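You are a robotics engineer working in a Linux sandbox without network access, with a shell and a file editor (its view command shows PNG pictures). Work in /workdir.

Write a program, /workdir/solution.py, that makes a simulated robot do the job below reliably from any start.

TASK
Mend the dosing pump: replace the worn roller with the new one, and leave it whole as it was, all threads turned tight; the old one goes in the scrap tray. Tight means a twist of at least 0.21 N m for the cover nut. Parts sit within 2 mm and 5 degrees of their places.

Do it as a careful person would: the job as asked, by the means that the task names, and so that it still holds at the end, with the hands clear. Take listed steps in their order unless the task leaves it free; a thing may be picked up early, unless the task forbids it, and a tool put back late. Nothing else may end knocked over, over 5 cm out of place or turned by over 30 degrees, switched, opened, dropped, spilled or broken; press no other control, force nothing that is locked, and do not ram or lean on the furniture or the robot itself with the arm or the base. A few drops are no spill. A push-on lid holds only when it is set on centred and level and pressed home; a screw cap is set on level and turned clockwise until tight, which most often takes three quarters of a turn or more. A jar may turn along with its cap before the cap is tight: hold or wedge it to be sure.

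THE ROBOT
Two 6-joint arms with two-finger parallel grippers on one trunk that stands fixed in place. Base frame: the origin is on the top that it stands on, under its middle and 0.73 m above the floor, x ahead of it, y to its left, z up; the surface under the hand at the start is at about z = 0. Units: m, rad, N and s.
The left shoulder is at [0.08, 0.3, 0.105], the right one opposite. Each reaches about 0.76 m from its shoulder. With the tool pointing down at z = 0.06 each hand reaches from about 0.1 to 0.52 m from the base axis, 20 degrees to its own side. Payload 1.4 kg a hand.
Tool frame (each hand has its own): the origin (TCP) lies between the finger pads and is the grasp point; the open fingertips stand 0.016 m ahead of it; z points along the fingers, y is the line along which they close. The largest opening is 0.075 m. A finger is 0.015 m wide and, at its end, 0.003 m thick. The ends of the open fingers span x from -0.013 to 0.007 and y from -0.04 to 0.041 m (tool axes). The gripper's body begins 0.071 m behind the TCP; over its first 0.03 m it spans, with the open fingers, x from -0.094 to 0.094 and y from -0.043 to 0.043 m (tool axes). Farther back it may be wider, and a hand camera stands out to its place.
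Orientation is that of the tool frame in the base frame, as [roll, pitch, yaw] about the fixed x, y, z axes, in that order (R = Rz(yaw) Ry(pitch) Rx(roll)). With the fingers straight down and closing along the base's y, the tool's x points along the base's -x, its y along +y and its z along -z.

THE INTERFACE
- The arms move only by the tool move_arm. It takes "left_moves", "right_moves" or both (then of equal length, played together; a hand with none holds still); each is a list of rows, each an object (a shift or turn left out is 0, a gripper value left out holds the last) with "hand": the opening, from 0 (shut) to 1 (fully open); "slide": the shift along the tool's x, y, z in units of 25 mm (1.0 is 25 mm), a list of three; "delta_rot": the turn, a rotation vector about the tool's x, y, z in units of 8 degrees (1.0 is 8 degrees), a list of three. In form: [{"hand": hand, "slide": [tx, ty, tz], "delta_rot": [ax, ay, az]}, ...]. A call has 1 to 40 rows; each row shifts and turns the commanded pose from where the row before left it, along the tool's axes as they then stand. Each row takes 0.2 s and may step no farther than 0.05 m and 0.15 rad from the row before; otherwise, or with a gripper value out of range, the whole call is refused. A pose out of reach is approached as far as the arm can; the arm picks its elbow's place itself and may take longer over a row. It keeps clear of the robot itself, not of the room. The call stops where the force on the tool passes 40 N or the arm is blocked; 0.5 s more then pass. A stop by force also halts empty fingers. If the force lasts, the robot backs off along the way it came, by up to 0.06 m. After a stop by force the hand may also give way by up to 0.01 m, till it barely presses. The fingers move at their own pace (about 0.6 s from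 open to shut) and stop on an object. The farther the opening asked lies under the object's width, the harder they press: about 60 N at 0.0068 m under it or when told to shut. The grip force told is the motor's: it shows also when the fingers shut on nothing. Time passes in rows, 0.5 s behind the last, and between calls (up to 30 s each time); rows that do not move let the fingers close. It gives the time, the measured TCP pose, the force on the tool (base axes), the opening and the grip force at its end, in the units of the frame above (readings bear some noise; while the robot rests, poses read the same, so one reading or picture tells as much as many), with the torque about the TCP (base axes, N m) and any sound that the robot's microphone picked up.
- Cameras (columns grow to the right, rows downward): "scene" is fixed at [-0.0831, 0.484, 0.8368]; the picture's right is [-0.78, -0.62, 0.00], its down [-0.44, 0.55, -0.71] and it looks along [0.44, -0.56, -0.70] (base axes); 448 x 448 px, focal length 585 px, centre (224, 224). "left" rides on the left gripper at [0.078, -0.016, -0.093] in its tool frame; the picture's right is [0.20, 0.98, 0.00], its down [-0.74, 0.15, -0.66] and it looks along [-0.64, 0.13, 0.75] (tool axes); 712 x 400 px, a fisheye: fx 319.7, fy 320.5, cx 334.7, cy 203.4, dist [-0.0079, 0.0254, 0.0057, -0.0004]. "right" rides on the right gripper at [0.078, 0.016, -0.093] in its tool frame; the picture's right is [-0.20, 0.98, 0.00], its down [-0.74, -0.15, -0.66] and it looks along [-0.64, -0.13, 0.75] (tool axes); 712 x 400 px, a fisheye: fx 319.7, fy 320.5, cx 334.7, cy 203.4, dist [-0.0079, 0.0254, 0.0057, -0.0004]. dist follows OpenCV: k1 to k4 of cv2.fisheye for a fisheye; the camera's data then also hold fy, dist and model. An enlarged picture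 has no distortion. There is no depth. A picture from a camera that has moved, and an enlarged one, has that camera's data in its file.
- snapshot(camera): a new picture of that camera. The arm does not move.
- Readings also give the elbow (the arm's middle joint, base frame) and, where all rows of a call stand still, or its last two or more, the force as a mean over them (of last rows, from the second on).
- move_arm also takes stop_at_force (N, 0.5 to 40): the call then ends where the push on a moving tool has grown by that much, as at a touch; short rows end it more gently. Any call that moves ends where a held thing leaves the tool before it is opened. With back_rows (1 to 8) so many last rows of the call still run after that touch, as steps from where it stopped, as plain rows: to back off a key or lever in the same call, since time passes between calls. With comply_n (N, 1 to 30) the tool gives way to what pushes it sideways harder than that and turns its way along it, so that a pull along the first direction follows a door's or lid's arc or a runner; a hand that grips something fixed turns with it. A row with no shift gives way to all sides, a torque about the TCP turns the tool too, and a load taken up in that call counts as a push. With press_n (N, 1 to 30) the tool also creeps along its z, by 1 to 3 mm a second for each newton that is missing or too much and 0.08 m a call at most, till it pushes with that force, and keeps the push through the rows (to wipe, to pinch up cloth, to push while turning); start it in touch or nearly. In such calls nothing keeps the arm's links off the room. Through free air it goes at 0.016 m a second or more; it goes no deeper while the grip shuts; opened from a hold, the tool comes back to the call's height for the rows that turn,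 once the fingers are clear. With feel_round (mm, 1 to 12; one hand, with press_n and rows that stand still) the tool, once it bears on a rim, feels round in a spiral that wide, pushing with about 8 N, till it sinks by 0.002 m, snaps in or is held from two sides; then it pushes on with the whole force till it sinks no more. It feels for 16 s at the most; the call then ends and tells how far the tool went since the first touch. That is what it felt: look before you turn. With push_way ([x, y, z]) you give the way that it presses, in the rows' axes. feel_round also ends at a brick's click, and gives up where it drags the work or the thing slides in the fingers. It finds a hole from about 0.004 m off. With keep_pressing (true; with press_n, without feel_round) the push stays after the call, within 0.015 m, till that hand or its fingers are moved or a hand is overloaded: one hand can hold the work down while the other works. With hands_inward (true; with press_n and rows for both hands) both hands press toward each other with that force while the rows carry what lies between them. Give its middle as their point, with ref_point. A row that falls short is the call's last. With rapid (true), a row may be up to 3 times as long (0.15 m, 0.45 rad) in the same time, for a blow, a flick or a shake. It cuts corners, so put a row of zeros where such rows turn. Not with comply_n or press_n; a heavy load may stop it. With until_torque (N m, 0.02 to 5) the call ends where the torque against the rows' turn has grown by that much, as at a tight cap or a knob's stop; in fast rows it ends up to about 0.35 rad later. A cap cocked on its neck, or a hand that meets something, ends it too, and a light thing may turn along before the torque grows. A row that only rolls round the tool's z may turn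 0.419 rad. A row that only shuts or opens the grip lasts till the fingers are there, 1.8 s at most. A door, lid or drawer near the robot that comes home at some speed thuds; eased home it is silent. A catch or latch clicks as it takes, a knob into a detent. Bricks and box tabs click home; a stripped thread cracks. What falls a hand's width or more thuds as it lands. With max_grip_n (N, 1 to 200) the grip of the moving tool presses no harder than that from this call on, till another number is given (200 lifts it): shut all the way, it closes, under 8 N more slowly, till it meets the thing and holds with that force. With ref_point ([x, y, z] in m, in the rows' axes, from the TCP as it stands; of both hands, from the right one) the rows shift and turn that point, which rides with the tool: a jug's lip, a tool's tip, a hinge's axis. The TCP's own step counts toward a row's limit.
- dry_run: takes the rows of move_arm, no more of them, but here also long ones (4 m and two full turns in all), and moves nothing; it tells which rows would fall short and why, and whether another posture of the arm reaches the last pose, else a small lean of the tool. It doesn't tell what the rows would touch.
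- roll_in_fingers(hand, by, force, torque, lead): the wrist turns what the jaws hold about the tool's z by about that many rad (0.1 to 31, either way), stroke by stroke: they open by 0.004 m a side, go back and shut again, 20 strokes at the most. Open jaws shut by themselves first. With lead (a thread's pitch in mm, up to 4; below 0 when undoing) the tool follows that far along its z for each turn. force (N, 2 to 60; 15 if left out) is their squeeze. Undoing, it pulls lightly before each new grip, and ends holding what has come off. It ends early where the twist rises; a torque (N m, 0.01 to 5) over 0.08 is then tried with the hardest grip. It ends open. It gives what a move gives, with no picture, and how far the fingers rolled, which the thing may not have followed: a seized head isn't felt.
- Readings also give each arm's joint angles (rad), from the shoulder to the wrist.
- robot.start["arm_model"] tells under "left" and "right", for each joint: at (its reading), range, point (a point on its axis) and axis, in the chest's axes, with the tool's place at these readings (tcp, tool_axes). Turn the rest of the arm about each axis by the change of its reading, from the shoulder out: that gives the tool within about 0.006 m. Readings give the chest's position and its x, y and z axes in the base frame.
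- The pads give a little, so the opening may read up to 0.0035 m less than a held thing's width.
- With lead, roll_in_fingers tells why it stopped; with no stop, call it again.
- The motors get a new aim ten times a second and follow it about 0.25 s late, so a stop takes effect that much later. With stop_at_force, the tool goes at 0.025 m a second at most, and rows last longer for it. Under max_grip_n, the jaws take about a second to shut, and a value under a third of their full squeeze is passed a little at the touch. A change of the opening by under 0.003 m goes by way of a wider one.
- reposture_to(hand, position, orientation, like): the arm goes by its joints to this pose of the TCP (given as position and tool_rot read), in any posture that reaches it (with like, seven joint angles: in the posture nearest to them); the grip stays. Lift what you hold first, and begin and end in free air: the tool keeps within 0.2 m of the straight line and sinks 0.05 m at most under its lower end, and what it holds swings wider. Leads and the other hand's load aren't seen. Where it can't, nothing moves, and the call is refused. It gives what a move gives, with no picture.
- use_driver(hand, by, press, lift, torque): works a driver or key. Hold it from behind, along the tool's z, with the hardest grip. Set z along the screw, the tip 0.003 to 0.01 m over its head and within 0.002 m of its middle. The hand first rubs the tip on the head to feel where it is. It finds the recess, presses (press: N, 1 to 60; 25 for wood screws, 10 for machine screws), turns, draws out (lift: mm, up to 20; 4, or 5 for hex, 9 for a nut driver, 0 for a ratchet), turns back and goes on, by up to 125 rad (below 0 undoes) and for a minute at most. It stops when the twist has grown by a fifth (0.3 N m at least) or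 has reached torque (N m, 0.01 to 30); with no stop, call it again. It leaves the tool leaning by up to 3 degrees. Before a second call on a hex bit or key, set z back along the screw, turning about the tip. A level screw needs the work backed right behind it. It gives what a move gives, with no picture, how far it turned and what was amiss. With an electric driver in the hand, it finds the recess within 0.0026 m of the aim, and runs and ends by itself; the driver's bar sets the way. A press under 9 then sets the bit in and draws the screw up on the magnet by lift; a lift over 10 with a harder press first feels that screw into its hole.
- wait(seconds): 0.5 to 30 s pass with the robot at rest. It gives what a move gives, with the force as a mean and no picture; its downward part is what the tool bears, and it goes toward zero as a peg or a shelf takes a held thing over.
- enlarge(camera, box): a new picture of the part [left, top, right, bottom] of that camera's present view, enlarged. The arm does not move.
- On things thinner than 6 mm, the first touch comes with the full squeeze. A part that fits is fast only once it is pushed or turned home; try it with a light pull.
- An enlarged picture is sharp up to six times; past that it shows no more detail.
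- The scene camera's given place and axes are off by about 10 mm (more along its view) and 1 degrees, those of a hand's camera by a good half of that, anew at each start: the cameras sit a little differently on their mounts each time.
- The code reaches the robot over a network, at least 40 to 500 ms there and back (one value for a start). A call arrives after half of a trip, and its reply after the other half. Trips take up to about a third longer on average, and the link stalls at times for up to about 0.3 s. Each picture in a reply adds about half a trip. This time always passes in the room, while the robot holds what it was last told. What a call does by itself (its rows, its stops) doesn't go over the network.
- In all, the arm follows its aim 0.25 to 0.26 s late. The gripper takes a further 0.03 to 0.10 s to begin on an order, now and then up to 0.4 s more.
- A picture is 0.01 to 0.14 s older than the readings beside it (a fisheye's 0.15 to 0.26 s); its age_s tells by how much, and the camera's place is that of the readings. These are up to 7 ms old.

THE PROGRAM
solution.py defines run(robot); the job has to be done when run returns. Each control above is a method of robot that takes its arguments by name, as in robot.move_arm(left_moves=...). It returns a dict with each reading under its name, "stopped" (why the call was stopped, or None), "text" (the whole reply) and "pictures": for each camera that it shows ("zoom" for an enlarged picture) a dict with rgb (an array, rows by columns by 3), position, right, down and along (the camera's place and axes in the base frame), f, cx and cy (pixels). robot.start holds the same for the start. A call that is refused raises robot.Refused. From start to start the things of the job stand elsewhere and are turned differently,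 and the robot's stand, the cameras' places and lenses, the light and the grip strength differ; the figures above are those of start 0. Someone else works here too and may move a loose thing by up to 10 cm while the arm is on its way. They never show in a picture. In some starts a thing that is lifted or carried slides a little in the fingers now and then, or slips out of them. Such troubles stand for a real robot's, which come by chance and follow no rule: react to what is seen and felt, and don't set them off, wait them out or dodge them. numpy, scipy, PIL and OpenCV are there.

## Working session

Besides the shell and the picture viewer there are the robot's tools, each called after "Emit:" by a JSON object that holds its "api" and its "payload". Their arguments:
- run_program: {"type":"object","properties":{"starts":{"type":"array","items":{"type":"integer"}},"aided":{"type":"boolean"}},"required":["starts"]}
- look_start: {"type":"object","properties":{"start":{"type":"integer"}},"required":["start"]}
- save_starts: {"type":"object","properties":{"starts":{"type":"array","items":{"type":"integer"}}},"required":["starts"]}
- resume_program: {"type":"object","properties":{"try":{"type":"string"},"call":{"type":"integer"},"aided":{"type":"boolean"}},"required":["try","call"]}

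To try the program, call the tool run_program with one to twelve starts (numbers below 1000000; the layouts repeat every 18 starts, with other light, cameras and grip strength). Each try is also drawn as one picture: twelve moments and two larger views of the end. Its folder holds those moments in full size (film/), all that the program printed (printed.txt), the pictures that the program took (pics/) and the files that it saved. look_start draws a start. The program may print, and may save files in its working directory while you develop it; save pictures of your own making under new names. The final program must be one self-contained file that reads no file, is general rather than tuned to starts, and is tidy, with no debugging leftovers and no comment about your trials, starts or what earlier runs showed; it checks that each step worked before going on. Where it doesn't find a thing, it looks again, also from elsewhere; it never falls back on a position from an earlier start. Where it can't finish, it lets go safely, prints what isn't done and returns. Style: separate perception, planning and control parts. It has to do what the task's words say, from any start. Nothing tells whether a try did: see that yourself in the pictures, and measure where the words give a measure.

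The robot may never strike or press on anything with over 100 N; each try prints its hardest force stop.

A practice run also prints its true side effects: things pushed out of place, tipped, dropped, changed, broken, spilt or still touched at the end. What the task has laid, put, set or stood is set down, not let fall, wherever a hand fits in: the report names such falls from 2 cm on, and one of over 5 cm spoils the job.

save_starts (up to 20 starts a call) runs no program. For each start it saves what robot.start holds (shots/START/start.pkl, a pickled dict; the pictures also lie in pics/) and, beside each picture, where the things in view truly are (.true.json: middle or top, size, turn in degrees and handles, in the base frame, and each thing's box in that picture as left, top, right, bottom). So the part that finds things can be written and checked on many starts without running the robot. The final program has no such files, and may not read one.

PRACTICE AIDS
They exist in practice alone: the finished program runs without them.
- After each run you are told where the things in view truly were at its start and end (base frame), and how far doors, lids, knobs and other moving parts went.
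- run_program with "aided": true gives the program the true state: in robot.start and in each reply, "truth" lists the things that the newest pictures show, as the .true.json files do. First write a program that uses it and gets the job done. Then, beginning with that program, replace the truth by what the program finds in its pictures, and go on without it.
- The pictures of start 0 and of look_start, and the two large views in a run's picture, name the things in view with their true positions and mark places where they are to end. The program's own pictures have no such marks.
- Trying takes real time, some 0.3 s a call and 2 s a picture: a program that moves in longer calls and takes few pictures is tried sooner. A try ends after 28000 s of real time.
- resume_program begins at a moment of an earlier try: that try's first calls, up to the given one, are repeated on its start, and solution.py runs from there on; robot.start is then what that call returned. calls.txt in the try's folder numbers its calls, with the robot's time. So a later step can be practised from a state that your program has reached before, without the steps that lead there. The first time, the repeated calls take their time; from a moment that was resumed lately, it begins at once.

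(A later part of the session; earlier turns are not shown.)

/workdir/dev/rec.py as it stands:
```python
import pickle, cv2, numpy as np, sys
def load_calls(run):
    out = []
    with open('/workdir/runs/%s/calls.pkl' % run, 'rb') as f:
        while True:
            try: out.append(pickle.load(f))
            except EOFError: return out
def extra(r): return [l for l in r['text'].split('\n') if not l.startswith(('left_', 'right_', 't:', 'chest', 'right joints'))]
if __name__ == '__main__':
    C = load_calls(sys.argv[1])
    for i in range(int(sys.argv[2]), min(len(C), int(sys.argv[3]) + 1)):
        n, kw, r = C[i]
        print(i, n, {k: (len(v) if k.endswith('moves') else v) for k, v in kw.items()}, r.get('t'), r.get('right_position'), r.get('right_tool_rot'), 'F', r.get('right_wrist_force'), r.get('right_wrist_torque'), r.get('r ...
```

Emit:
{"api": "run_program", "payload": {"starts": [14,16,18,21,22,24,25,26,27,29], "aided": true}}

```text
start 14: the program ran to its end; ended at 813 s after 471 calls; force stops 0; side effects: none; picture: runs/020_start14/film.png
truly, at the start (base frame, m): roller middle [0.227, -0.06, 0.012], turned -123.0 degrees; roller middle [0.345, -0.077, 0.061], turned -90.0 degrees; roller middle [0.345, -0.043, 0.061], turned -90.0 degrees; rotor disc middle [0.335, -0.06, 0.082], turned -90.0 degrees; pump cover middle [0.335, -0.06, 0.077], turned -90.0 degrees; cover nut middle [0.335, -0.06, 0.117], turned -90.0 degrees; worn roller middle [0.315, -0.06, 0.061], turned -90.0 degrees; scrap top [0.2, 0.102, 0.004], turned 166.0 degrees; waste cup middle [0.465, 0.27, 0.028], turned -90.0 degrees; assay plate middle [0.355, 0.265, 0.009], turned -90.0 degrees; dye vial middle [0.468, 0.34, 0.031], turned -90.0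 degrees; plate cover middle [0.365, 0.352, 0.011], turned -90.0 degrees; swing arm middle [0.405, 0.45, 0.12], turned to 0.0 degrees (shut 0.0, open 90.0); plate gripper middle [0.235, 0.335, 0.062], turned 90.0 degrees; pump leaflet middle [0.561, -0.203, 0.133], turned -90.0 degrees; scrap tray middle [0.2, 0.102, 0.014], turned 166.0 degrees
truly, at the end (base frame, m): roller middle [0.315, -0.06, 0.061], turned 158.0 degrees; roller middle [0.345, -0.077, 0.061], turned -90.0 degrees; roller middle [0.345, -0.043, 0.061], turned -90.0 degrees; rotor disc middle [0.335, -0.06, 0.082], turned -89.0 degrees; pump cover middle [0.335, -0.06, 0.077], turned -90.0 degrees; cover nut middle [0.335, -0.06, 0.117], turned 92.0 degrees; worn roller middle [0.195, 0.081, 0.016], turned -28.0 degrees; scrap top [0.2, 0.102, 0.004], turned 166.0 degrees; waste cup middle [0.465, 0.27, 0.028], turned -90.0 degrees; assay plate middle [0.355, 0.265, 0.009], turned -90.0 degrees; dye vial middle [0.468, 0.34, 0.031], turned -90.0 degrees; plate cover middle [0.365, 0.352, 0.011], turned -90.0 degrees; swing arm middle [0.405, 0.45, 0.12], turned to 0.0 degrees (shut 0.0, open 90.0); plate gripper middle [0.235, 0.335, 0.062], turned 90.0 degrees; pump leaflet middle [0.561, -0.203, 0.133], turned -90.0 degrees; scrap tray middle [0.2, 0.102, 0.014], turned 166.0 degrees
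truly, parts that move: swing arm turns from 0 (shut) to 90 (open) degrees: 0 at the start, 0 to 0 on the way, 0 at the end
469 The cover nut is down and held a twist of 0.47 N m.
471 The pump is mended.

start 16: the program ran to its end; ended at 905 s after 525 calls; force stops 0; side effects: none; picture: runs/020_start16/film.png
truly, at the start (base frame, m): roller middle [0.215, 0.082, 0.012], turned -96.0 degrees; roller middle [0.345, -0.077, 0.061], turned -90.0 degrees; roller middle [0.345, -0.043, 0.061], turned -90.0 degrees; rotor disc middle [0.335, -0.06, 0.082], turned -90.0 degrees; pump cover middle [0.335, -0.06, 0.077], turned -90.0 degrees; cover nut middle [0.335, -0.06, 0.117], turned -90.0 degrees; worn roller middle [0.315, -0.06, 0.061], turned -90.0 degrees; scrap top [0.326, 0.104, 0.004], turned -55.0 degrees; assay plate middle [0.355, 0.265, 0.009], turned -90.0 degrees; waste cup middle [0.465, 0.27, 0.028], turned -90.0 degrees; dye vial middle [0.468, 0.34, 0.031], turned -90.0 degrees; plate cover middle [0.365, 0.352, 0.011], turned -90.0 degrees; swing arm middle [0.405, 0.45, 0.12], turned to 0.0 degrees (shut 0.0, open 90.0); plate gripper middle [0.235, 0.335, 0.062], turned 90.0 degrees; scrap tray middle [0.326, 0.104, 0.014], turned -55.0 degrees; pump leaflet middle [0.579, -0.04, 0.133], turned -82.0 degrees
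truly, at the end (base frame, m): roller middle [0.315, -0.06, 0.061], turned -156.0 degrees; roller middle [0.345, -0.077, 0.061], turned -90.0 degrees; roller middle [0.345, -0.043, 0.061], turned -90.0 degrees; rotor disc middle [0.335, -0.059, 0.082], turned -90.0 degrees; pump cover middle [0.335, -0.06, 0.077], turned -90.0 degrees; cover nut middle [0.335, -0.06, 0.117], turned -49.0 degrees; worn roller middle [0.308, 0.095, 0.016], turned -42.0 degrees; scrap top [0.326, 0.104, 0.004], turned -55.0 degrees; assay plate middle [0.355, 0.265, 0.009], turned -90.0 degrees; waste cup middle [0.465, 0.27, 0.028], turned -90.0 degrees; dye vial middle [0.468, 0.34, 0.031], turned -90.0 degrees; plate cover middle [0.365, 0.352, 0.011], turned -90.0 degrees; swing arm middle [0.405, 0.45, 0.12], turned to 0.0 degrees (shut 0.0, open 90.0); plate gripper middle [0.235, 0.335, 0.062], turned 90.0 degrees; scrap tray middle [0.326, 0.104, 0.014], turned -55.0 degrees; deck leaflet middle [0.594, 0.582, 0.133], turned -90.0 degrees
truly, parts that move: swing arm turns from 0 (shut) to 90 (open) degrees: 0 at the start, 0 to 0 on the way, 0 at the end
523 The cover nut is down and held a twist of 0.46 N m.
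525 The pump is mended.

start 18: the program ran to its end; ended at 994 s after 580 calls; force stops 0; side effects: none; picture: runs/020_start18/film.png
truly, at the start (base frame, m): roller middle [0.248, 0.052, 0.012], turned 102.0 degrees; roller middle [0.345, -0.077, 0.061], turned -90.0 degrees; roller middle [0.345, -0.043, 0.061], turned -90.0 degrees; rotor disc middle [0.335, -0.06, 0.082], turned -90.0 degrees; pump cover middle [0.335, -0.06, 0.077], turned -90.0 degrees; cover nut middle [0.335, -0.06, 0.117], turned -90.0 degrees; worn roller middle [0.315, -0.06, 0.061], turned -90.0 degrees; scrap top [0.362, 0.103, 0.004], turned -97.0 degrees; waste cup middle [0.465, 0.27, 0.028], turned -90.0 degrees; assay plate middle [0.355, 0.265, 0.009], turned -90.0 degrees; dye vial middle [0.468, 0.34, 0.031], turned -90.0 degrees; plate cover middle [0.365, 0.352, 0.011], turned -90.0 degrees; swing arm middle [0.405, 0.45, 0.12], turned to 0.0 degrees (shut 0.0, open 90.0); plate gripper middle [0.235, 0.335, 0.062], turned 90.0 degrees; pump leaflet middle [0.568, -0.167, 0.133], turned -85.0 degrees; scrap tray middle [0.362, 0.103, 0.014], turned -97.0 degrees
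truly, at the end (base frame, m): roller middle [0.315, -0.06, 0.061], turned 45.0 degrees; roller middle [0.345, -0.077, 0.061], turned -90.0 degrees; roller middle [0.345, -0.043, 0.061], turned -90.0 degrees; rotor disc middle [0.335, -0.06, 0.082], turned -90.0 degrees; pump cover middle [0.335, -0.06, 0.077], turned -105.0 degrees; cover nut middle [0.335, -0.06, 0.117], turned 110.0 degrees; worn roller middle [0.337, 0.096, 0.016], turned -39.0 degrees; scrap top [0.362, 0.103, 0.004], turned -97.0 degrees; waste cup middle [0.465, 0.27, 0.028], turned -90.0 degrees; assay plate middle [0.355, 0.265, 0.009], turned -90.0 degrees; dye vial middle [0.468, 0.34, 0.031], turned -90.0 degrees; plate cover middle [0.365, 0.352, 0.011], turned -90.0 degrees; swing arm middle [0.405, 0.45, 0.12], turned to 0.0 degrees (shut 0.0, open 90.0); plate gripper middle [0.235, 0.335, 0.062], turned 90.0 degrees; scrap tray middle [0.362, 0.103, 0.014], turned -97.0 degrees; pump leaflet middle [0.568, -0.167, 0.133], turned -85.0 degrees
truly, parts that move: swing arm turns from 0 (shut) to 90 (open) degrees: 0 at the start, 0 to 0 on the way, 0 at the end
293 Setback: the cover is not where it was.
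578 The cover nut is down and held a twist of 0.60 N m.
580 The pump is mended.

start 21: the program ran to its end; ended at 805 s after 471 calls; force stops 0; side effects: none; picture: runs/020_start21/film.png
truly, at the start (base frame, m): roller middle [0.38, 0.0, 0.012], turned -35.0 degrees; roller middle [0.345, -0.127, 0.061], turned -90.0 degrees; rotor disc middle [0.335, -0.11, 0.082], turned -90.0 degrees; pump cover middle [0.335, -0.11, 0.077], turned -90.0 degrees; cover nut middle [0.335, -0.11, 0.117], turned -90.0 degrees; worn roller middle [0.315, -0.11, 0.061], turned -90.0 degrees; scrap top [0.138, 0.035, 0.004], turned -71.0 degrees; assay plate middle [0.355, 0.215, 0.009], turned -90.0 degrees; waste cup middle [0.465, 0.22, 0.028], turned -90.0 degrees; plate cover middle [0.365, 0.302, 0.011], turned -90.0 degrees; dye vial middle [0.468, 0.29, 0.031], turned -90.0 degrees; plate gripper middle [0.235, 0.285, 0.062], turned 90.0 degrees; swing arm middle [0.405, 0.4, 0.12], turned to 0.0 degrees (shut 0.0, open 90.0); pump leaflet middle [0.576, -0.09, 0.133], turned -96.0 degrees; scrap tray middle [0.138, 0.035, 0.014], turned -71.0 degrees; deck leaflet middle [0.594, 0.532, 0.133], turned -90.0 degrees
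truly, at the end (base frame, m): roller middle [0.315, -0.11, 0.061], turned -68.0 degrees; roller middle [0.345, -0.127, 0.061], turned -90.0 degrees; rotor disc middle [0.335, -0.11, 0.082], turned -90.0 degrees; pump cover middle [0.336, -0.11, 0.077], turned -85.0 degrees; cover nut middle [0.335, -0.11, 0.117], turned 152.0 degrees; worn roller middle [0.12, 0.019, 0.016], turned 5.0 degrees; scrap top [0.138, 0.035, 0.004], turned -71.0 degrees; assay plate middle [0.355, 0.215, 0.009], turned -90.0 degrees; waste cup middle [0.465, 0.22, 0.028], turned -90.0 degrees; plate cover middle [0.365, 0.302, 0.011], turned -90.0 degrees; dye vial middle [0.468, 0.29, 0.031], turned -90.0 degrees; plate gripper middle [0.235, 0.285, 0.062], turned 90.0 degrees; swing arm middle [0.405, 0.4, 0.12], turned to 0.0 degrees (shut 0.0, open 90.0); scrap tray middle [0.138, 0.035, 0.014], turned -71.0 degrees; pump leaflet middle [0.576, -0.09, 0.133], turned -96.0 degrees; deck leaflet middle [0.594, 0.532, 0.133], turned -90.0 degrees
truly, parts that move: swing arm turns from 0 (shut) to 90 (open) degrees: 0 at the start, 0 to 0 on the way, 0 at the end
469 The cover nut is down and held a twist of 0.46 N m.
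471 The pump is mended.

start 22: the program ran to its end; ended at 848 s after 499 calls; force stops 0; side effects: none; picture: runs/020_start22/film.png
truly, at the start (base frame, m): roller middle [0.252, 0.011, 0.012], turned 112.0 degrees; roller middle [0.295, -0.127, 0.061], turned -90.0 degrees; roller middle [0.295, -0.093, 0.061], turned -90.0 degrees; rotor disc middle [0.285, -0.11, 0.082], turned -90.0 degrees; pump cover middle [0.285, -0.11, 0.077], turned -90.0 degrees; cover nut middle [0.285, -0.11, 0.117], turned -90.0 degrees; worn roller middle [0.265, -0.11, 0.061], turned -90.0 degrees; scrap top [0.156, 0.094, 0.004], turned 108.0 degrees; dye vial middle [0.418, 0.29, 0.031], turned -90.0 degrees; swing arm middle [0.355, 0.4, 0.12], turned to 0.0 degrees (shut 0.0, open 90.0); waste cup middle [0.415, 0.22, 0.028], turned -90.0 degrees; plate cover middle [0.315, 0.302, 0.011], turned -90.0 degrees; assay plate middle [0.305, 0.215, 0.009], turned -90.0 degrees; plate gripper middle [0.185, 0.285, 0.062], turned 90.0 degrees; pump leaflet middle [0.508, -0.073, 0.133], turned -79.0 degrees; deck leaflet middle [0.544, 0.532, 0.133], turned -90.0 degrees
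truly, at the end (base frame, m): roller middle [0.265, -0.11, 0.061], turned 52.0 degrees; roller middle [0.295, -0.127, 0.061], turned -90.0 degrees; roller middle [0.295, -0.093, 0.061], turned -90.0 degrees; rotor disc middle [0.285, -0.111, 0.082], turned -90.0 degrees; pump cover middle [0.285, -0.11, 0.077], turned -68.0 degrees; cover nut middle [0.285, -0.11, 0.117], turned 169.0 degrees; worn roller middle [0.162, 0.087, 0.016], turned -11.0 degrees; scrap top [0.156, 0.094, 0.004], turned 108.0 degrees; dye vial middle [0.418, 0.29, 0.031], turned -90.0 degrees; swing arm middle [0.355, 0.4, 0.12], turned to 0.0 degrees (shut 0.0, open 90.0); waste cup middle [0.415, 0.22, 0.028], turned -90.0 degrees; plate cover middle [0.315, 0.302, 0.011], turned -90.0 degrees; assay plate middle [0.305, 0.215, 0.009], turned -90.0 degrees; plate gripper middle [0.185, 0.285, 0.062], turned 90.0 degrees; deck leaflet middle [0.544, 0.532, 0.133], turned -90.0 degrees; pump leaflet middle [0.508, -0.073, 0.133], turned -79.0 degrees
truly, parts that move: swing arm turns from 0 (shut) to 90 (open) degrees: 0 at the start, 0 to 0 on the way, 0 at the end
225 Setback: the cover is not where it was.
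234 Setback: the cover is not where it was.
259 Setback: the cover was not found.
497 The cover nut is down and held a twist of 0.46 N m.
499 The pump is mended.

start 24: the program ran to its end; ended at 871 s after 465 calls; force stops 0; side effects: none; picture: runs/020_start24/film.png
truly, at the start (base frame, m): roller middle [0.381, -0.038, 0.012], turned 102.0 degrees; roller middle [0.345, -0.177, 0.061], turned -90.0 degrees; roller middle [0.345, -0.143, 0.061], turned -90.0 degrees; rotor disc middle [0.335, -0.16, 0.082], turned -90.0 degrees; pump cover middle [0.335, -0.16, 0.077], turned -90.0 degrees; cover nut middle [0.335, -0.16, 0.117], turned -90.0 degrees; worn roller middle [0.315, -0.16, 0.061], turned -90.0 degrees; scrap top [0.19, 0.069, 0.004], turned -152.0 degrees; plate cover middle [0.365, 0.252, 0.011], turned -90.0 degrees; dye vial middle [0.468, 0.24, 0.031], turned -90.0 degrees; swing arm middle [0.405, 0.35, 0.12], turned to 0.0 degrees (shut 0.0, open 90.0); assay plate middle [0.355, 0.165, 0.009], turned -90.0 degrees; waste cup middle [0.465, 0.17, 0.028], turned -90.0 degrees; plate gripper middle [0.235, 0.235, 0.062], turned 90.0 degrees; pump leaflet middle [0.584, -0.232, 0.133], turned -78.0 degrees; scrap tray middle [0.19, 0.069, 0.014], turned -152.0 degrees
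truly, at the end (base frame, m): roller middle [0.315, -0.16, 0.061], turned 69.0 degrees; roller middle [0.345, -0.177, 0.061], turned -90.0 degrees; rotor disc middle [0.335, -0.16, 0.082], turned -90.0 degrees; pump cover middle [0.335, -0.16, 0.077], turned -84.0 degrees; cover nut middle [0.335, -0.16, 0.117], turned 150.0 degrees; worn roller middle [0.204, 0.052, 0.016], turned 0.0 degrees; scrap top [0.19, 0.07, 0.004], turned -152.0 degrees; plate cover middle [0.365, 0.252, 0.011], turned -90.0 degrees; dye vial middle [0.468, 0.24, 0.031], turned -90.0 degrees; swing arm middle [0.405, 0.35, 0.12], turned to 0.0 degrees (shut 0.0, open 90.0); assay plate middle [0.355, 0.165, 0.009], turned -90.0 degrees; waste cup middle [0.465, 0.17, 0.028], turned -90.0 degrees; plate gripper middle [0.235, 0.235, 0.062], turned 90.0 degrees; scrap tray middle [0.19, 0.07, 0.014], turned -152.0 degrees; pump leaflet middle [0.584, -0.232, 0.133], turned -78.0 degrees; deck leaflet middle [0.594, 0.482, 0.133], turned -90.0 degrees
truly, parts that move: swing arm turns from 0 (shut) to 90 (open) degrees: 0 at the start, 0 to 0 on the way, 0 at the end
463 The cover nut is down and held a twist of 0.62 N m.
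465 The pump is mended.

start 25: the program ran to its end; ended at 783 s after 463 calls; force stops 0; side effects: none; picture: runs/020_start25/film.png
truly, at the start (base frame, m): roller middle [0.233, -0.009, 0.012], turned -62.0 degrees; roller middle [0.295, -0.127, 0.061], turned -90.0 degrees; rotor disc middle [0.285, -0.11, 0.082], turned -90.0 degrees; pump cover middle [0.285, -0.11, 0.077], turned -90.0 degrees; cover nut middle [0.285, -0.11, 0.117], turned -90.0 degrees; scrap top [0.254, 0.106, 0.004], turned 76.0 degrees; dye vial middle [0.418, 0.29, 0.031], turned -90.0 degrees; swing arm middle [0.355, 0.4, 0.12], turned to 0.0 degrees (shut 0.0, open 90.0); waste cup middle [0.415, 0.22, 0.028], turned -90.0 degrees; plate cover middle [0.315, 0.302, 0.011], turned -90.0 degrees; pump leaflet middle [0.52, -0.202, 0.133], turned -100.0 degrees; assay plate middle [0.305, 0.215, 0.009], turned -90.0 degrees; plate gripper middle [0.185, 0.285, 0.062], turned 90.0 degrees; scrap tray middle [0.254, 0.106, 0.014], turned 76.0 degrees; deck leaflet middle [0.544, 0.532, 0.133], turned -90.0 degrees
truly, at the end (base frame, m): roller middle [0.265, -0.11, 0.061], turned -122.0 degrees; roller middle [0.295, -0.127, 0.061], turned -90.0 degrees; rotor disc middle [0.285, -0.11, 0.082], turned -90.0 degrees; pump cover middle [0.285, -0.11, 0.077], turned -91.0 degrees; cover nut middle [0.285, -0.11, 0.117], turned 162.0 degrees; worn roller middle [0.275, 0.088, 0.016], turned -17.0 degrees; scrap top [0.254, 0.106, 0.004], turned 76.0 degrees; dye vial middle [0.418, 0.29, 0.031], turned -90.0 degrees; swing arm middle [0.355, 0.4, 0.12], turned to 0.0 degrees (shut 0.0, open 90.0); waste cup middle [0.415, 0.22, 0.028], turned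 -90.0 degrees; plate cover middle [0.315, 0.302, 0.011], turned -90.0 degrees; assay plate middle [0.305, 0.215, 0.009], turned -90.0 degrees; plate gripper middle [0.185, 0.285, 0.062], turned 90.0 degrees; pump leaflet middle [0.52, -0.202, 0.133], turned -100.0 degrees; scrap tray middle [0.254, 0.106, 0.014], turned 76.0 degrees; deck leaflet middle [0.544, 0.532, 0.133], turned -90.0 degrees
truly, parts that move: swing arm turns from 0 (shut) to 90 (open) degrees: 0 at the start, 0 to 0 on the way, 0 at the end
461 The cover nut is down and held a twist of 0.47 N m.
463 The pump is mended.

start 26: the program ran to its end; ended at 914 s after 600 calls; force stops 0; side effects: none; picture: runs/020_start26/film.png
truly, at the start (base frame, m): roller middle [0.16, -0.033, 0.012], turned 40.0 degrees; roller middle [0.345, -0.077, 0.061], turned -90.0 degrees; roller middle [0.345, -0.043, 0.061], turned -90.0 degrees; rotor disc middle [0.335, -0.06, 0.082], turned -90.0 degrees; pump cover middle [0.335, -0.06, 0.077], turned -90.0 degrees; cover nut middle [0.335, -0.06, 0.117], turned -90.0 degrees; worn roller middle [0.315, -0.06, 0.061], turned -90.0 degrees; scrap top [0.25, 0.159, 0.004], turned 68.0 degrees; waste cup middle [0.465, 0.27, 0.028], turned -90.0 degrees; assay plate middle [0.355, 0.265, 0.009], turned -90.0 degrees; dye vial middle [0.468, 0.34, 0.031], turned -90.0 degrees; plate cover middle [0.365, 0.352, 0.011], turned -90.0 degrees; swing arm middle [0.405, 0.45, 0.12], turned to 0.0 degrees (shut 0.0, open 90.0); plate gripper middle [0.235, 0.335, 0.062], turned 90.0 degrees; scrap tray middle [0.25, 0.159, 0.014], turned 68.0 degrees; pump leaflet middle [0.519, -0.04, 0.133], turned -94.0 degrees
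truly, at the end (base frame, m): roller middle [0.315, -0.06, 0.061], turned -31.0 degrees; roller middle [0.345, -0.077, 0.061], turned -90.0 degrees; rotor disc middle [0.335, -0.06, 0.082], turned -90.0 degrees; pump cover middle [0.335, -0.06, 0.077], turned -103.0 degrees; cover nut middle [0.335, -0.06, 0.117], turned -160.0 degrees; worn roller middle [0.244, 0.15, 0.016], turned -24.0 degrees; scrap top [0.25, 0.159, 0.004], turned 68.0 degrees; waste cup middle [0.465, 0.27, 0.028], turned -90.0 degrees; dye vial middle [0.468, 0.34, 0.031], turned -90.0 degrees; assay plate middle [0.355, 0.265, 0.009], turned -90.0 degrees; plate cover middle [0.365, 0.352, 0.011], turned -90.0 degrees; swing arm middle [0.405, 0.45, 0.12], turned to 0.0 degrees (shut 0.0, open 90.0); plate gripper middle [0.235, 0.335, 0.062], turned 90.0 degrees; scrap tray middle [0.25, 0.159, 0.014], turned 68.0 degrees; deck leaflet middle [0.594, 0.582, 0.133], turned -90.0 degrees; pump leaflet middle [0.519, -0.04, 0.133], turned -94.0 degrees
truly, parts that move: swing arm turns from 0 (shut) to 90 (open) degrees: 0 at the start, 0 to 0 on the way, 0 at the end
183 Setback: the cover slipped out of the fingers.
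186 Setback: the cover is still on its post.
195 Setback: the cover slipped out of the fingers.
199 Setback: the cover is still on its post.
598 The cover nut is down and held a twist of 0.46 N m.
600 The pump is mended.

start 27: the program ran to its end; ended at 836 s after 479 calls; force stops 0; side effects: none; picture: runs/020_start27/film.png
truly, at the start (base frame, m): roller middle [0.22, 0.081, 0.012], turned 32.0 degrees; roller middle [0.345, -0.077, 0.061], turned -90.0 degrees; rotor disc middle [0.335, -0.06, 0.082], turned -90.0 degrees; pump cover middle [0.335, -0.06, 0.077], turned -90.0 degrees; cover nut middle [0.335, -0.06, 0.117], turned -90.0 degrees; worn roller middle [0.315, -0.06, 0.061], turned -90.0 degrees; scrap top [0.329, 0.12, 0.004], turned -86.0 degrees; waste cup middle [0.465, 0.27, 0.028], turned -90.0 degrees; assay plate middle [0.355, 0.265, 0.009], turned -90.0 degrees; dye vial middle [0.468, 0.34, 0.031], turned -90.0 degrees; plate cover middle [0.365, 0.352, 0.011], turned -90.0 degrees; swing arm middle [0.405, 0.45, 0.12], turned to 0.0 degrees (shut 0.0, open 90.0); plate gripper middle [0.235, 0.335, 0.062], turned 90.0 degrees; scrap tray middle [0.329, 0.12, 0.014], turned -86.0 degrees; pump leaflet middle [0.515, 0.011, 0.133], turned -90.0 degrees; deck leaflet middle [0.594, 0.582, 0.133], turned -90.0 degrees
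truly, at the end (base frame, m): roller middle [0.315, -0.06, 0.061], turned -42.0 degrees; roller middle [0.345, -0.077, 0.061], turned -90.0 degrees; rotor disc middle [0.335, -0.06, 0.082], turned -89.0 degrees; pump cover middle [0.335, -0.06, 0.077], turned -90.0 degrees; cover nut middle [0.335, -0.06, 0.117], turned 103.0 degrees; worn roller middle [0.331, 0.126, 0.016], turned -40.0 degrees; scrap top [0.329, 0.12, 0.004], turned -86.0 degrees; waste cup middle [0.465, 0.27, 0.028], turned -90.0 degrees; assay plate middle [0.355, 0.265, 0.009], turned -90.0 degrees; dye vial middle [0.468, 0.34, 0.031], turned -90.0 degrees; plate cover middle [0.365, 0.352, 0.011], turned -90.0 degrees; swing arm middle [0.405, 0.45, 0.12], turned to 0.0 degrees (shut 0.0, open 90.0); plate gripper middle [0.235, 0.335, 0.062], turned 90.0 degrees; scrap tray middle [0.329, 0.12, 0.014], turned -86.0 degrees; pump leaflet middle [0.515, 0.011, 0.133], turned -90.0 degrees; deck leaflet middle [0.594, 0.582, 0.133], turned -90.0 degrees
truly, parts that move: swing arm turns from 0 (shut) to 90 (open) degrees: 0 at the start, 0 to 0 on the way, 0 at the end
477 The cover nut is down and held a twist of 0.53 N m.
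479 The pump is mended.

start 29: the program ran to its end; ended at 786 s after 464 calls; force stops 0; side effects: none; picture: runs/020_start29/film.png
truly, at the start (base frame, m): roller middle [0.357, 0.082, 0.012], turned 41.0 degrees; roller middle [0.295, -0.043, 0.061], turned -90.0 degrees; rotor disc middle [0.285, -0.06, 0.082], turned -90.0 degrees; pump cover middle [0.285, -0.06, 0.077], turned -90.0 degrees; cover nut middle [0.285, -0.06, 0.117], turned -90.0 degrees; worn roller middle [0.265, -0.06, 0.061], turned -90.0 degrees; scrap top [0.147, 0.11, 0.004], turned -102.0 degrees; waste cup middle [0.415, 0.27, 0.028], turned -90.0 degrees; dye vial middle [0.418, 0.34, 0.031], turned -90.0 degrees; assay plate middle [0.305, 0.265, 0.009], turned -90.0 degrees; plate cover middle [0.315, 0.352, 0.011], turned -90.0 degrees; swing arm middle [0.355, 0.45, 0.12], turned to 0.0 degrees (shut 0.0, open 90.0); plate gripper middle [0.185, 0.335, 0.062], turned 90.0 degrees; pump leaflet middle [0.516, -0.108, 0.133], turned -92.0 degrees; deck leaflet middle [0.544, 0.582, 0.133], turned -90.0 degrees; scrap tray middle [0.147, 0.11, 0.014], turned -102.0 degrees
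truly, at the end (base frame, m): roller middle [0.265, -0.06, 0.061], turned -20.0 degrees; roller middle [0.295, -0.077, 0.061], turned -90.0 degrees; roller middle [0.295, -0.043, 0.061], turned -90.0 degrees; rotor disc middle [0.285, -0.06, 0.082], turned -90.0 degrees; pump cover middle [0.285, -0.06, 0.077], turned -90.0 degrees; cover nut middle [0.285, -0.06, 0.117], turned 145.0 degrees; worn roller middle [0.145, 0.101, 0.016], turned -11.0 degrees; scrap top [0.147, 0.11, 0.004], turned -102.0 degrees; waste cup middle [0.415, 0.27, 0.028], turned -90.0 degrees; dye vial middle [0.418, 0.34, 0.031], turned -90.0 degrees; assay plate middle [0.305, 0.265, 0.009], turned -90.0 degrees; plate cover middle [0.315, 0.352, 0.011], turned -90.0 degrees; swing arm middle [0.355, 0.45, 0.12], turned to 0.0 degrees (shut 0.0, open 90.0); plate gripper middle [0.185, 0.335, 0.062], turned 90.0 degrees; pump leaflet middle [0.516, -0.108, 0.133], turned -92.0 degrees; deck leaflet middle [0.544, 0.582, 0.133], turned -90.0 degrees
truly, parts that move: swing arm turns from 0 (shut) to 90 (open) degrees: 0 at the start, 0 to 0 on the way, 0 at the end
462 The cover nut is down and held a twist of 0.54 N m.
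464 The pump is mended.
```

```bash
cd /workdir/runs; cut -c1-210 020_start26/log.txt | awk '$1>=170 && $1<=225' | grep -v "> \|see_pump.*True"
```

```text
 175  see_again cover nut True score 0.83 n 100 moved [-3.2 -1.2  1. ] [-0.  -0.3 -0. ] at [  -6.8 -154.4    9. ] yaw 42.3 tilt 0.0 | err [-2.8 -0.4  1. ] true yaw -46.0 tilt 0
 175 STEP 3 12
 178  see_seated cover 0.2 score 0.85 n 189 moved [-0.4 -0.2  0.2] [ 0.4 -0.2 -0. ]
 178  see_again cover True  at [ 0.   0.  77.2] yaw 0.0 tilt 0.0 | err [0.  0.  0.2] true yaw -90.0 tilt 0
 179  settle miss [ 1.1  0.2 -0.6] [ 0.1  0.  -0.1] head 47.4
 181  see_seated cover 0.1 score 0.82 n 174 moved [-0.5 -0.3 -0.1] [ 0.2 -0.2  0. ]
 181  see_again cover True  at [ 0.   0.  77.1] yaw 0.0 tilt 0.0 | err [0.  0.  0.1] true yaw -90.0 tilt 0
 181  settle miss [-0.3 -0.   1. ] [-0.1  0.4 -0.3] head 47.4
 182 shut cover F [4.8, 2.6, 1.6] T [-0.04  0.05  0.01] gap 27.0 pitch 19.7
 183     reply: stopped in row 11 (right hand): the held thing left the tool; the commanded pose is now the measured one ['stopped in row 11 (right hand): the held thing left the tool; the commanded pose is now
 183  ! the cover slipped out of the fingers
 183 PRINT Setback: the cover slipped out of the fingers.
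 186  find_on_post cover True score 0.75 n 169 moved [ 0.1  0.3 -0.9] [ 0.3  0.2 -0. ] at [ 0.   0.  76.1] yaw -0.0 tilt 0.0 | err [ 0.   1.  -0.9] true yaw -98.0 tilt 0
 186 PRINT Setback: the cover is still on its post.
 189  see_seated cover 0.1 score 0.82 n 178 moved [-0.4 -0.6  1. ] [ 0.3 -0.2  0. ]
 189  see_again cover True  at [ 0.   0.  77.1] yaw -0.0 tilt 0.0 | err [0.  1.  0.1] true yaw -98.0 tilt 0
 190  settle miss [ 0.1 -0.4 -0.2] [-0.3 -0.1 -0. ] head 47.4
 192  see_seated cover 0.1 score 0.83 n 175 moved [-0.5 -0.8 -0. ] [ 0.3 -0.1  0. ]
 192  see_again cover True  at [ 0.   0.  77.1] yaw -0.0 tilt 0.0 | err [0.  1.  0.1] true yaw -98.0 tilt 0
 193  settle miss [-0.5  0.8 -0.5] [-0.1  0.3  0.2] head 47.4
 194 shut cover F [2.7, 2.3, 2.8] T [-0.15  0.09 -0.01] gap 26.6 pitch 19.9
 195  ! the cover slipped out of the fingers
 195 PRINT Setback: the cover slipped out of the fingers.
 199  find_on_post cover True score 0.72 n 163 moved [ 0.2  0.5 -0.4] [ 0.2  0.1 -0. ] at [ 0.   0.  76.6] yaw -0.0 tilt 0.0 | err [-1.   0.  -0.4] true yaw -103.0 tilt 0
 199 PRINT Setback: the cover is still on its post.
 202  see_seated cover 0.2 score 0.80 n 176 moved [ 0.1 -0.1  0.7] [ 0.3 -0.1 -0. ]
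 202  see_again cover True  at [ 0.   0.  77.2] yaw -0.0 tilt 0.0 | err [-1.   0.   0.2] true yaw -103.0 tilt 0
 203  settle miss [ 0.5  0.3 -0.2] [-0.1 -0.   0. ] head 47.4
 205  see_seated cover 0.1 score 0.83 n 177 moved [-0.1 -0.2 -0.2] [ 0.3 -0.1 -0. ]
 205  see_again cover True  at [ 0.   0.  77.1] yaw -0.0 tilt 0.0 | err [-1.   0.   0.1] true yaw -103.0 tilt 0
 205  settle miss [ 0.2  0.6 -1.2] [-0.1  0.   0.3] head 47.4
 206 shut cover F [3.1, 2.1, 0.1] T [-0.03  0.05  0.  ] gap 26.2 pitch 19.9
 208  see_load True score 0.75 n 164 moved [ 0.3  0.4 -0.3] [ 0.5 -0.4 -0. ] at [ -1.5  -0.6 158.4] yaw 0.1 tilt 0.6 | err [-0.5 -0.6 -0.6] true yaw -103.0 tilt 0
 211  see_load True score 0.80 n 175 moved [-0.3  0.1  0.2] [-0.   0.1 -0. ] at [  -9.4 -270.1   60.2] yaw -52.6 tilt 0.6 | err [-4.4 -1.1 -1.8] true yaw -156.0 tilt 1
 217  see_again cover True score 0.88 n 207 moved [-0.1 -0.9 -1. ] [-0.7 -0.1 -0. ] at [  -7.5 -274.9   31. ] yaw -53.0 tilt 0.0 | err [-4.5 -1.9 -1. ] true yaw -156.0 tilt 0
 217 STEP 4 18
 219 see_rotor 59.9 score 0.87 n 254 moved [-0.  -0.1 -0. ] [-0.   0.  -0.1] at [ 0.   0.  81.9] yaw 59.9 tilt 0.0 | err [ 0.   0.  -0.1] true yaw -90.0 tilt 0
 222  see_seated rotor disc 0.0 score 0.87 n 160 moved [-0.  -0.  -0.2] [-0.1  0.1  0.1]
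 222  see_again rotor disc True  at [ 0.   0.  81.9] yaw 59.9 tilt 0.0 | err [ 0.   0.  -0.1] true yaw -90.0 tilt 0
 222  settle miss [ 0.3 -0.9  0. ] [-0.1 -0.3 -0.5] head 62.4
 224  see_seated rotor disc 0.0 score 0.84 n 134 moved [-0.1 -0.1 -0.1] [-0. -0. -0.]
 224  see_again rotor disc True  at [ 0.   0.  81.9] yaw 59.9 tilt 0.0 | err [ 0.   0.  -0.1] true yaw -90.0 tilt 0
 224  settle miss [-0.1 -0.2 -1.9] [-0.4 -0.1 -0. ] head 62.4
 225 shut rotor disc F [1.1, 0.0, 1.6] T [-0.05  0.05 -0.05] gap 18.1 pitch 14.8
```

```bash
cd /workdir/runs; cut -c1-210 020_start22/log.txt | awk '$1>=218 && $1<=275' | grep -v "> \|see_pump.*True"; echo; cut -c1-210 020_start18/log.txt | awk '$1>=285 && $1<=310' | grep -v "> \|see_pump.*True"
```

```text
 222  see_seated rotor disc 0.0 score 0.95 n 164 moved [ 0.3 -0.4 -0.3] [-0.1  0.1  0.1]
 222 STEP 8 31
 225  see_again cover False score 0.06 n 13 moved [-0.6 -0.2  0.1] [-0.  0. -0.] unknown true [  -6. -277.   32.] tilt 0
 225  ! the cover is not where it was
 225 PRINT Setback: the cover is not where it was.
 228  see_pump False score 0.95 n 37 moved [-5.  -5.3 -3.9] [-0.5  0.8 -0.1]
 228  find_on_post cover False no fit unknown true [  -6. -277.   32.] tilt 0
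 228  find cover score 0.80 n 198 moved [ 4.5 -6.8  0.9] [-0.8  0.3 -0. ] at [ -10.6 -282.1   32.9] yaw 1.2 tilt 0.0 | err [-4.6 -5.1  0.9] true yaw -149.0 tilt 0
 231  see_again cover True score 0.84 n 196 moved [-1.9  0.3 -1.8] [-1.4  0.9 -0. ] at [ -12.6 -281.8   31. ] yaw 1.3 tilt 0.0 | err [-6.6 -4.8 -1. ] true yaw -149.0 tilt 0
 232  settle miss [-1.1  1.9 -1.4] [0.1 0.4 0.4] head -30.0
 234  see_again cover False score 0.52 n 118 moved [ 1.7  1.7 -0.5] [-0.3  0.   0. ] unknown true [  -6. -277.   32.] tilt 0
 234  ! the cover is not where it was
 234 PRINT Setback: the cover is not where it was.
 238  see_pump False no fit
 238  find_on_post cover False no fit unknown true [  -6. -277.   32.] tilt 0
 238  find cover score 0.17 n 43 moved [-11.6   2.3  -0.8] [ 0.   0.1 -0. ] unknown true [  -6. -277.   32.] tilt 0
 241  see_pump False score 0.95 n 39 moved [-5.  -5.8 -4. ] [-0.5  0.8 -0.1]
 241  find_on_post cover False no fit unknown true [  -6. -277.   32.] tilt 0
 241  find cover score 0.20 n 47 moved [ 3.2 -2.7  0.4] [-0.  -0.1 -0. ] unknown true [  -6. -277.   32.] tilt 0
 244  find_on_post cover False no fit unknown true [  -6. -277.   32.] tilt 0
 244  find cover score 0.21 n 51 moved [-0.1 -0.6 -0. ] [ 0.1 -0.  -0. ] unknown true [  -6. -277.   32.] tilt 0
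 247  find_on_post cover False no fit unknown true [  -6. -277.   32.] tilt 0
 247  find cover score 0.32 n 79 moved [ 3.2 -0.5 -0.1] [ 0.1  0.  -0. ] unknown true [  -6. -277.   32.] tilt 0
 250  see_pump False no fit
 250  find_on_post cover False no fit unknown true [  -6. -277.   32.] tilt 0
 250  find cover score 0.15 n 37 moved [-11.4   2.3  -0.9] [ 0.   0.1 -0. ] unknown true [  -6. -277.   32.] tilt 0
 253  see_pump False no fit
 253  find_on_post cover False no fit unknown true [  -6. -277.   32.] tilt 0
 253  find cover score 0.16 n 36 moved [9.2 2.8 0.2] [ 0.1 -0.1  0. ] unknown true [  -6. -277.   32.] tilt 0
 256  find_on_post cover False no fit unknown true [  -6. -277.   32.] tilt 0
 256  find cover score 0.40 n 99 moved [ 2.1 -5.6 -0.3] [ 0. -0. -0.] unknown true [  -6. -277.   32.] tilt 0
 259  find_on_post cover False no fit unknown true [  -6. -277.   32.] tilt 0
 259  find cover score 0.34 n 82 moved [-2.6 -3.6 -0.4] [-0.  0.  0.] unknown true [  -6. -277.   32.] tilt 0
 259  ! the cover was not found
 259 PRINT Setback: the cover was not found.
 262  see_pump False no fit
 262  find_on_post cover False no fit unknown true [  -6. -277.   32.] tilt 0
 262  find cover score 0.78 n 192 moved [-1.8 -0.1 -0.8] [-0.5  0.6 -0. ] at [ -10.9 -279.3   31.2] yaw 1.2 tilt 0.0 | err [-4.9 -2.3 -0.8] true yaw -149.0 tilt 0
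 265  see_again cover True score 0.85 n 199 moved [-0.2 -1.6 -0. ] [-1.4  0.7 -0. ] at [ -11.1 -281.    31.2] yaw 1.2 tilt 0.0 | err [-5.1 -4.  -0.8] true yaw -149.0 tilt 0
 265  settle miss [0.3 2.  0. ] [ 0.2 -0.   0. ] head -30.0
 267  see_again cover True score 0.83 n 188 moved [ 0.6  1.6 -0.3] [-1.5  0.7  0. ] at [ -10.5 -279.4   31. ] yaw 1.3 tilt 0.0 | err [-4.5 -2.4 -1. ] true yaw -149.0 tilt 0
 269  settle miss [-0.1 -0.2 -0.2] [-0.1 -0.  -0.2] head -30.0
 270 shut cover F [-2.8, -0.2, -0.9] T [-0.01 -0.06  0.  ] gap 26.2 pitch 19.9
 272  see_load True score 0.76 n 165 moved [-1.5 -1.2  0.3] [-1.5  0.8  0. ] at [ -11.8 -277.9   55.6] yaw 1.5 tilt 1.6 | err [-3.8 -1.9 -0.4] true yaw -148.0 tilt 0
 275   see_load True score 0.74 n 164 moved [-0.6  1.8 -4. ] [ 1.1  1.  -0. ] at [  0.8   0.5 154.4] yaw 75.2 tilt 1.7 | err [-0.2 -0.5  0.4] true yaw -68.0 tilt 2

 290  see_seated rotor disc 0.0 score 0.90 n 163 moved [-0.3  0.3 -0.3] [-0.2  0.1 -0.2]
 290 STEP 8 30
 293  see_again cover False score 0.07 n 17 moved [-0.7  7.4  0.3] [-0.  -0.1  0.1] unknown true [ -67. -152.   32.] tilt 0
 293  ! the cover is not where it was
 293 PRINT Setback: the cover is not where it was.
 296  find_on_post cover False no fit unknown true [ -67. -152.   32.] tilt 0
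 296  find cover score 0.76 n 182 moved [6.8 1.2 0.4] [-0.3 -0.1  0. ] at [ -67.4 -153.5   32.4] yaw -3.0 tilt 0.0 | err [-0.4 -1.5  0.4] true yaw -122.0 tilt 0
 299  see_again cover True score 0.78 n 183 moved [-0.6  1.  -0.4] [-0.1 -0.3  0. ] at [ -68.  -152.4   32. ] yaw -3.0 tilt 0.0 | err [-1.  -0.4 -0. ] true yaw -122.0 tilt 0
 300  settle miss [ 0.  -1.2 -2.2] [-0.3  0.1 -0. ] head 30.0
 302  see_again cover True score 0.81 n 185 moved [-0.1  0.1  0. ] [-0.  -0.2  0. ] at [ -68.1 -152.3   32. ] yaw -3.0 tilt 0.0 | err [-1.1 -0.3  0. ] true yaw -122.0 tilt 0
 304  settle miss [ 0.4  0.7 -0.4] [ 0.  -0.1  0.1] head 30.0
 305 shut cover F [-1.1, 0.5, -1.0] T [-0.04 -0.07 -0.02] gap 26.1 pitch 20.0
 307  see_load True score 0.70 n 153 moved [-0.1 -0.1  0.1] [-0.1 -0.3 -0. ] at [ -68.8 -152.5   56.1] yaw -3.0 tilt 0.3 | err [-1.8 -0.5  0.1] true yaw -122.0 tilt 0
 310   see_load True score 0.75 n 165 moved [-0.4 -0.2  0.2] [0.  0.2 0. ] at [ -0.5  -2.5 160.1] yaw 15.4 tilt 1.0 | err [-0.5 -0.5  0.1] true yaw -104.0 tilt 1
```

```bash
cd /workdir/dev; python3 rec.py 020_start26 181 196 | cut -c1-330; ls ../runs/020_start26; cat ../runs/020_start26/printed.txt | tail -20 | cut -c1-300
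```

```text
181 enlarge {'camera': 'right', 'box': [194, 0, 480, 285]} None None None F None None None 
182 move_arm {'right_moves': 2} 328.0 [0.337, -0.0668, 0.1161] [-3.134, 0.307, -2.319] F [4.8, 2.6, 1.6] [-0.04, 0.05, 0.01] 0.027 []
183 move_arm {'right_moves': 15} 330.7 [0.3376, -0.067, 0.1711] [-3.135, 0.314, -2.32] F [1.7, 2.3, 2.2] [-0.01, 0.02, 0.01] 0.0 ['stopped in row 11 (right hand): the held thing left the tool; the commanded pose is now the measured one']
184 dry_run {'right_moves': 6} None None None F None None None ['every row is in reach']
185 move_arm {'right_moves': 6} 332.6 [0.2643, -0.1413, 0.1809] [-3.135, 0.272, -2.438] F [1.1, 2.8, 2.2] [0.06, -0.04, 0.04] 0.0746 []
186 enlarge {'camera': 'right', 'box': [135, 0, 535, 400]} None None None F None None None 
187 dry_run {'right_moves': 6} None None None F None None None ['every row is in reach']
188 move_arm {'right_moves': 6} 335.2 [0.3387, -0.0692, 0.1438] [-3.119, 0.316, -2.323] F [-3.0, -4.1, -1.7] [-0.1, 0.0, -0.06] 0.0377 []
189 enlarge {'camera': 'right', 'box': [213, 0, 469, 256]} None None None F None None None 
190 move_arm {'right_moves': 2} 336.5 [0.3375, -0.0668, 0.1444] [-3.127, 0.309, -2.309] F [-2.7, -3.8, -2.6] [-0.01, -0.05, -0.05] 0.0377 []
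191 move_arm {'right_moves': 6} 338.3 [0.3383, -0.0659, 0.1163] [-3.128, 0.312, -2.309] F [1.9, 1.8, 2.4] [-0.08, 0.05, -0.03] 0.0377 []
192 enlarge {'camera': 'right', 'box': [194, 0, 481, 287]} None None None F None None None 
193 move_arm {'right_moves': 2} 339.6 [0.3377, -0.0666, 0.1143] [-3.135, 0.309, -2.313] F [2.7, 3.2, 1.4] [-0.07, 0.0, -0.02] 0.0377 []
194 move_arm {'right_moves': 2} 340.8 [0.3382, -0.0666, 0.1139] [-3.131, 0.311, -2.313] F [2.7, 2.3, 2.8] [-0.15, 0.09, -0.01] 0.0266 []
195 move_arm {'right_moves': 15} 344.4 [0.3393, -0.0661, 0.1359] [3.133, 0.159, -2.314] F [-5.8, -5.4, -33.2] [0.12, -0.14, 0.04] 0.0052 []
196 move_arm {'right_moves': 3} 345.5 [0.3403, -0.066, 0.1344] [3.131, 0.138, -2.314] F [-6.2, -4.7, -11.3] [0.04, -0.23, 0.03] 0.0052 []
calls.pkl
calls.txt
film
film.png
log.txt
ov
pics
printed.txt
solution.py
183 Setback: the cover slipped out of the fingers.
186 Setback: the cover is still on its post.
195 Setback: the cover slipped out of the fingers.
199 Setback: the cover is still on its post.
598 The cover nut is down and held a twist of 0.46 N m.
600 The pump is mended.
```

```bash
cd /workdir/dev; cat pic.py mont.py; ls ../runs/020_start22/ov | sed -n 1,200p | tr '\n' ' '
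```

```text
"""pic.py RUN cols width n[:l,t,r,b] ... -> dev/a.png"""
import sys; sys.path.insert(0,'/workdir/dev'); from mont import mont; from rec import load_calls; import cv2
C=load_calls(sys.argv[1]); ims=[]
for a in sys.argv[4:]:
    n,*b=a.split(':'); im=cv2.imdecode(C[int(n)][2]['pictures']['zoom']['rgb'],-1)
    if b: l,t,r,bb=map(int,b[0].split(',')); im=im[t:bb,l:r]
    ims.append(im)
mont(ims,'/workdir/dev/a.png',int(sys.argv[2]),int(sys.argv[3]))
import sys,numpy as np
from PIL import Image,ImageDraw
def mont(files,out,cols=2,w=None):
    ims=[Image.open(f).convert('RGB') if isinstance(f,str) else Image.fromarray(f) for f in files]
    if w: ims=[i.resize((w,int(i.height*w/i.width)),Image.LANCZOS) for i in ims]
    W=max(i.width for i in ims);rows=[ims[i:i+cols] for i in range(0,len(ims),cols)]
    H=[max(i.height for i in r) for r in rows]
    o=Image.new('RGB',(W*min(cols,len(ims)),sum(H)));y=0;k=0
    for r,h in zip(rows,H):
        for j,i in enumerate(r):
            o.paste(i,(j*W,y))
            if isinstance(files[k],str): ImageDraw.Draw(o).text((j*W+3,y+3),files[k].split('/')[-1],fill=(255,255,0))
            k+=1
        y+=h
    o.save(out)
if __name__=='__main__':
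    mont(sys.argv[3:],'/workdir/dev/a.png',int(sys.argv[1]),int(sys.argv[2]) or None)
005_findpump.jpg 008_find.jpg 008_findpump.jpg 014_find.jpg 019_seated.jpg 021_seated.jpg 094_load.jpg 097_load.jpg 104_again.jpg 107_seated.jpg 109_seated.jpg 112_load.jpg 115_load.jpg 121_again.jpg 123_rotor.jpg 126_seated.jpg 129_seated.jpg 134_load.jpg 137_load.jpg 143_again.jpg 145_rollers.jpg 148_seated.jpg 150_seated.jpg 154_load.jpg 157_find.jpg 160_load.jpg 166_again.jpg 168_find.jpg 171_again.jpg 174_again.jpg 178_load.jpg 181_load.jpg 184_load.jpg 191_seated.jpg 194_again.jpg 196_again.jpg 201_load.jpg 204_load.jpg 207_load.jpg 210_load.jpg 215_load.jpg 222_seated.jpg 225_again.jpg 228_find.jpg 228_pump.jpg 231_again.jpg 234_again.jpg 238_pump.jpg 241_pump.jpg 250_pump.jpg 253_pump.jpg 262_find.jpg 262_pump.jpg 265_again.jpg 267_again.jpg 272_load.jpg 275_load.jpg 278_load.jpg 282_load.jpg 289_seated.jpg 292_again.jpg 294_again.jpg 298_load.jpg 301_load.jpg 304_load.jpg 311_seated.jpg 314_seated.jpg 316_seated.jpg 497_seated.jpg 
```

```bash
cd /workdir/runs/020_start22/ov; python3 /workdir/dev/mont.py 3 520 121_again.jpg 225_again.jpg 228_find.jpg 231_again.jpg 234_again.jpg 267_again.jpg; cut -c1-210 ../log.txt | awk '$1>=112 && $1<=123' | grep -v "> "; cut -c1-210 ../log.txt | awk '$1>=222 && $1<=226'
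```

```text
 112  see_load True score 0.74 n 162 moved [-0.2 -0.4 -0.4] [ 0.3 -0.3 -0. ] at [ -0.8   0.7 158.9] yaw 0.2 tilt 0.3 | err [-0.8 -0.3 -0.1] true yaw -90.0 tilt 0
 115  see_load True score 0.73 n 159 moved [-0.1  0.1 -0.1] [-0.   0.1 -0. ] at [  42.8 -263.6   62. ] yaw -61.2 tilt 0.4 | err [-3.2 -1.6 -2. ] true yaw -152.0 tilt 1
 121  see_again cover True score 0.84 n 196 moved [-0.8 -1.2 -1.7] [-1.2  0.6 -0. ] at [  41.9 -265.9   30.3] yaw -60.8 tilt 0.0 | err [-5.1 -3.9 -1.7] true yaw -151.0 tilt 0
 121 STEP 4 14
 123 see_pump True score 0.88 n 405 moved [ 0.3 -0.2  0.1] [-0.  -0.1  0. ]
 123 see_rotor 60.1 score 0.85 n 248 moved [-0.1 -0.  -0.1] [-0.   0.   0.1] at [ 0.   0.  81.9] yaw 60.1 tilt 0.0 | err [ 0.   0.  -0.1] true yaw -90.0 tilt 0
 222  see_pump rotor disc True score 0.53 n 361 moved [-0.5  0.4  0.1] [0.1 0.  0.1]
 222  see_seated rotor disc 0.0 score 0.95 n 164 moved [ 0.3 -0.4 -0.3] [-0.1  0.1  0.1]
 222 STEP 8 31
 222 > search cover
 222 > reach_for cover
 222  > search cover
 225  see_again cover False score 0.06 n 13 moved [-0.6 -0.2  0.1] [-0.  0. -0.] unknown true [  -6. -277.   32.] tilt 0
 225  ! the cover is not where it was
 225 PRINT Setback: the cover is not where it was.
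 225 > rise
 225 > search cover
```

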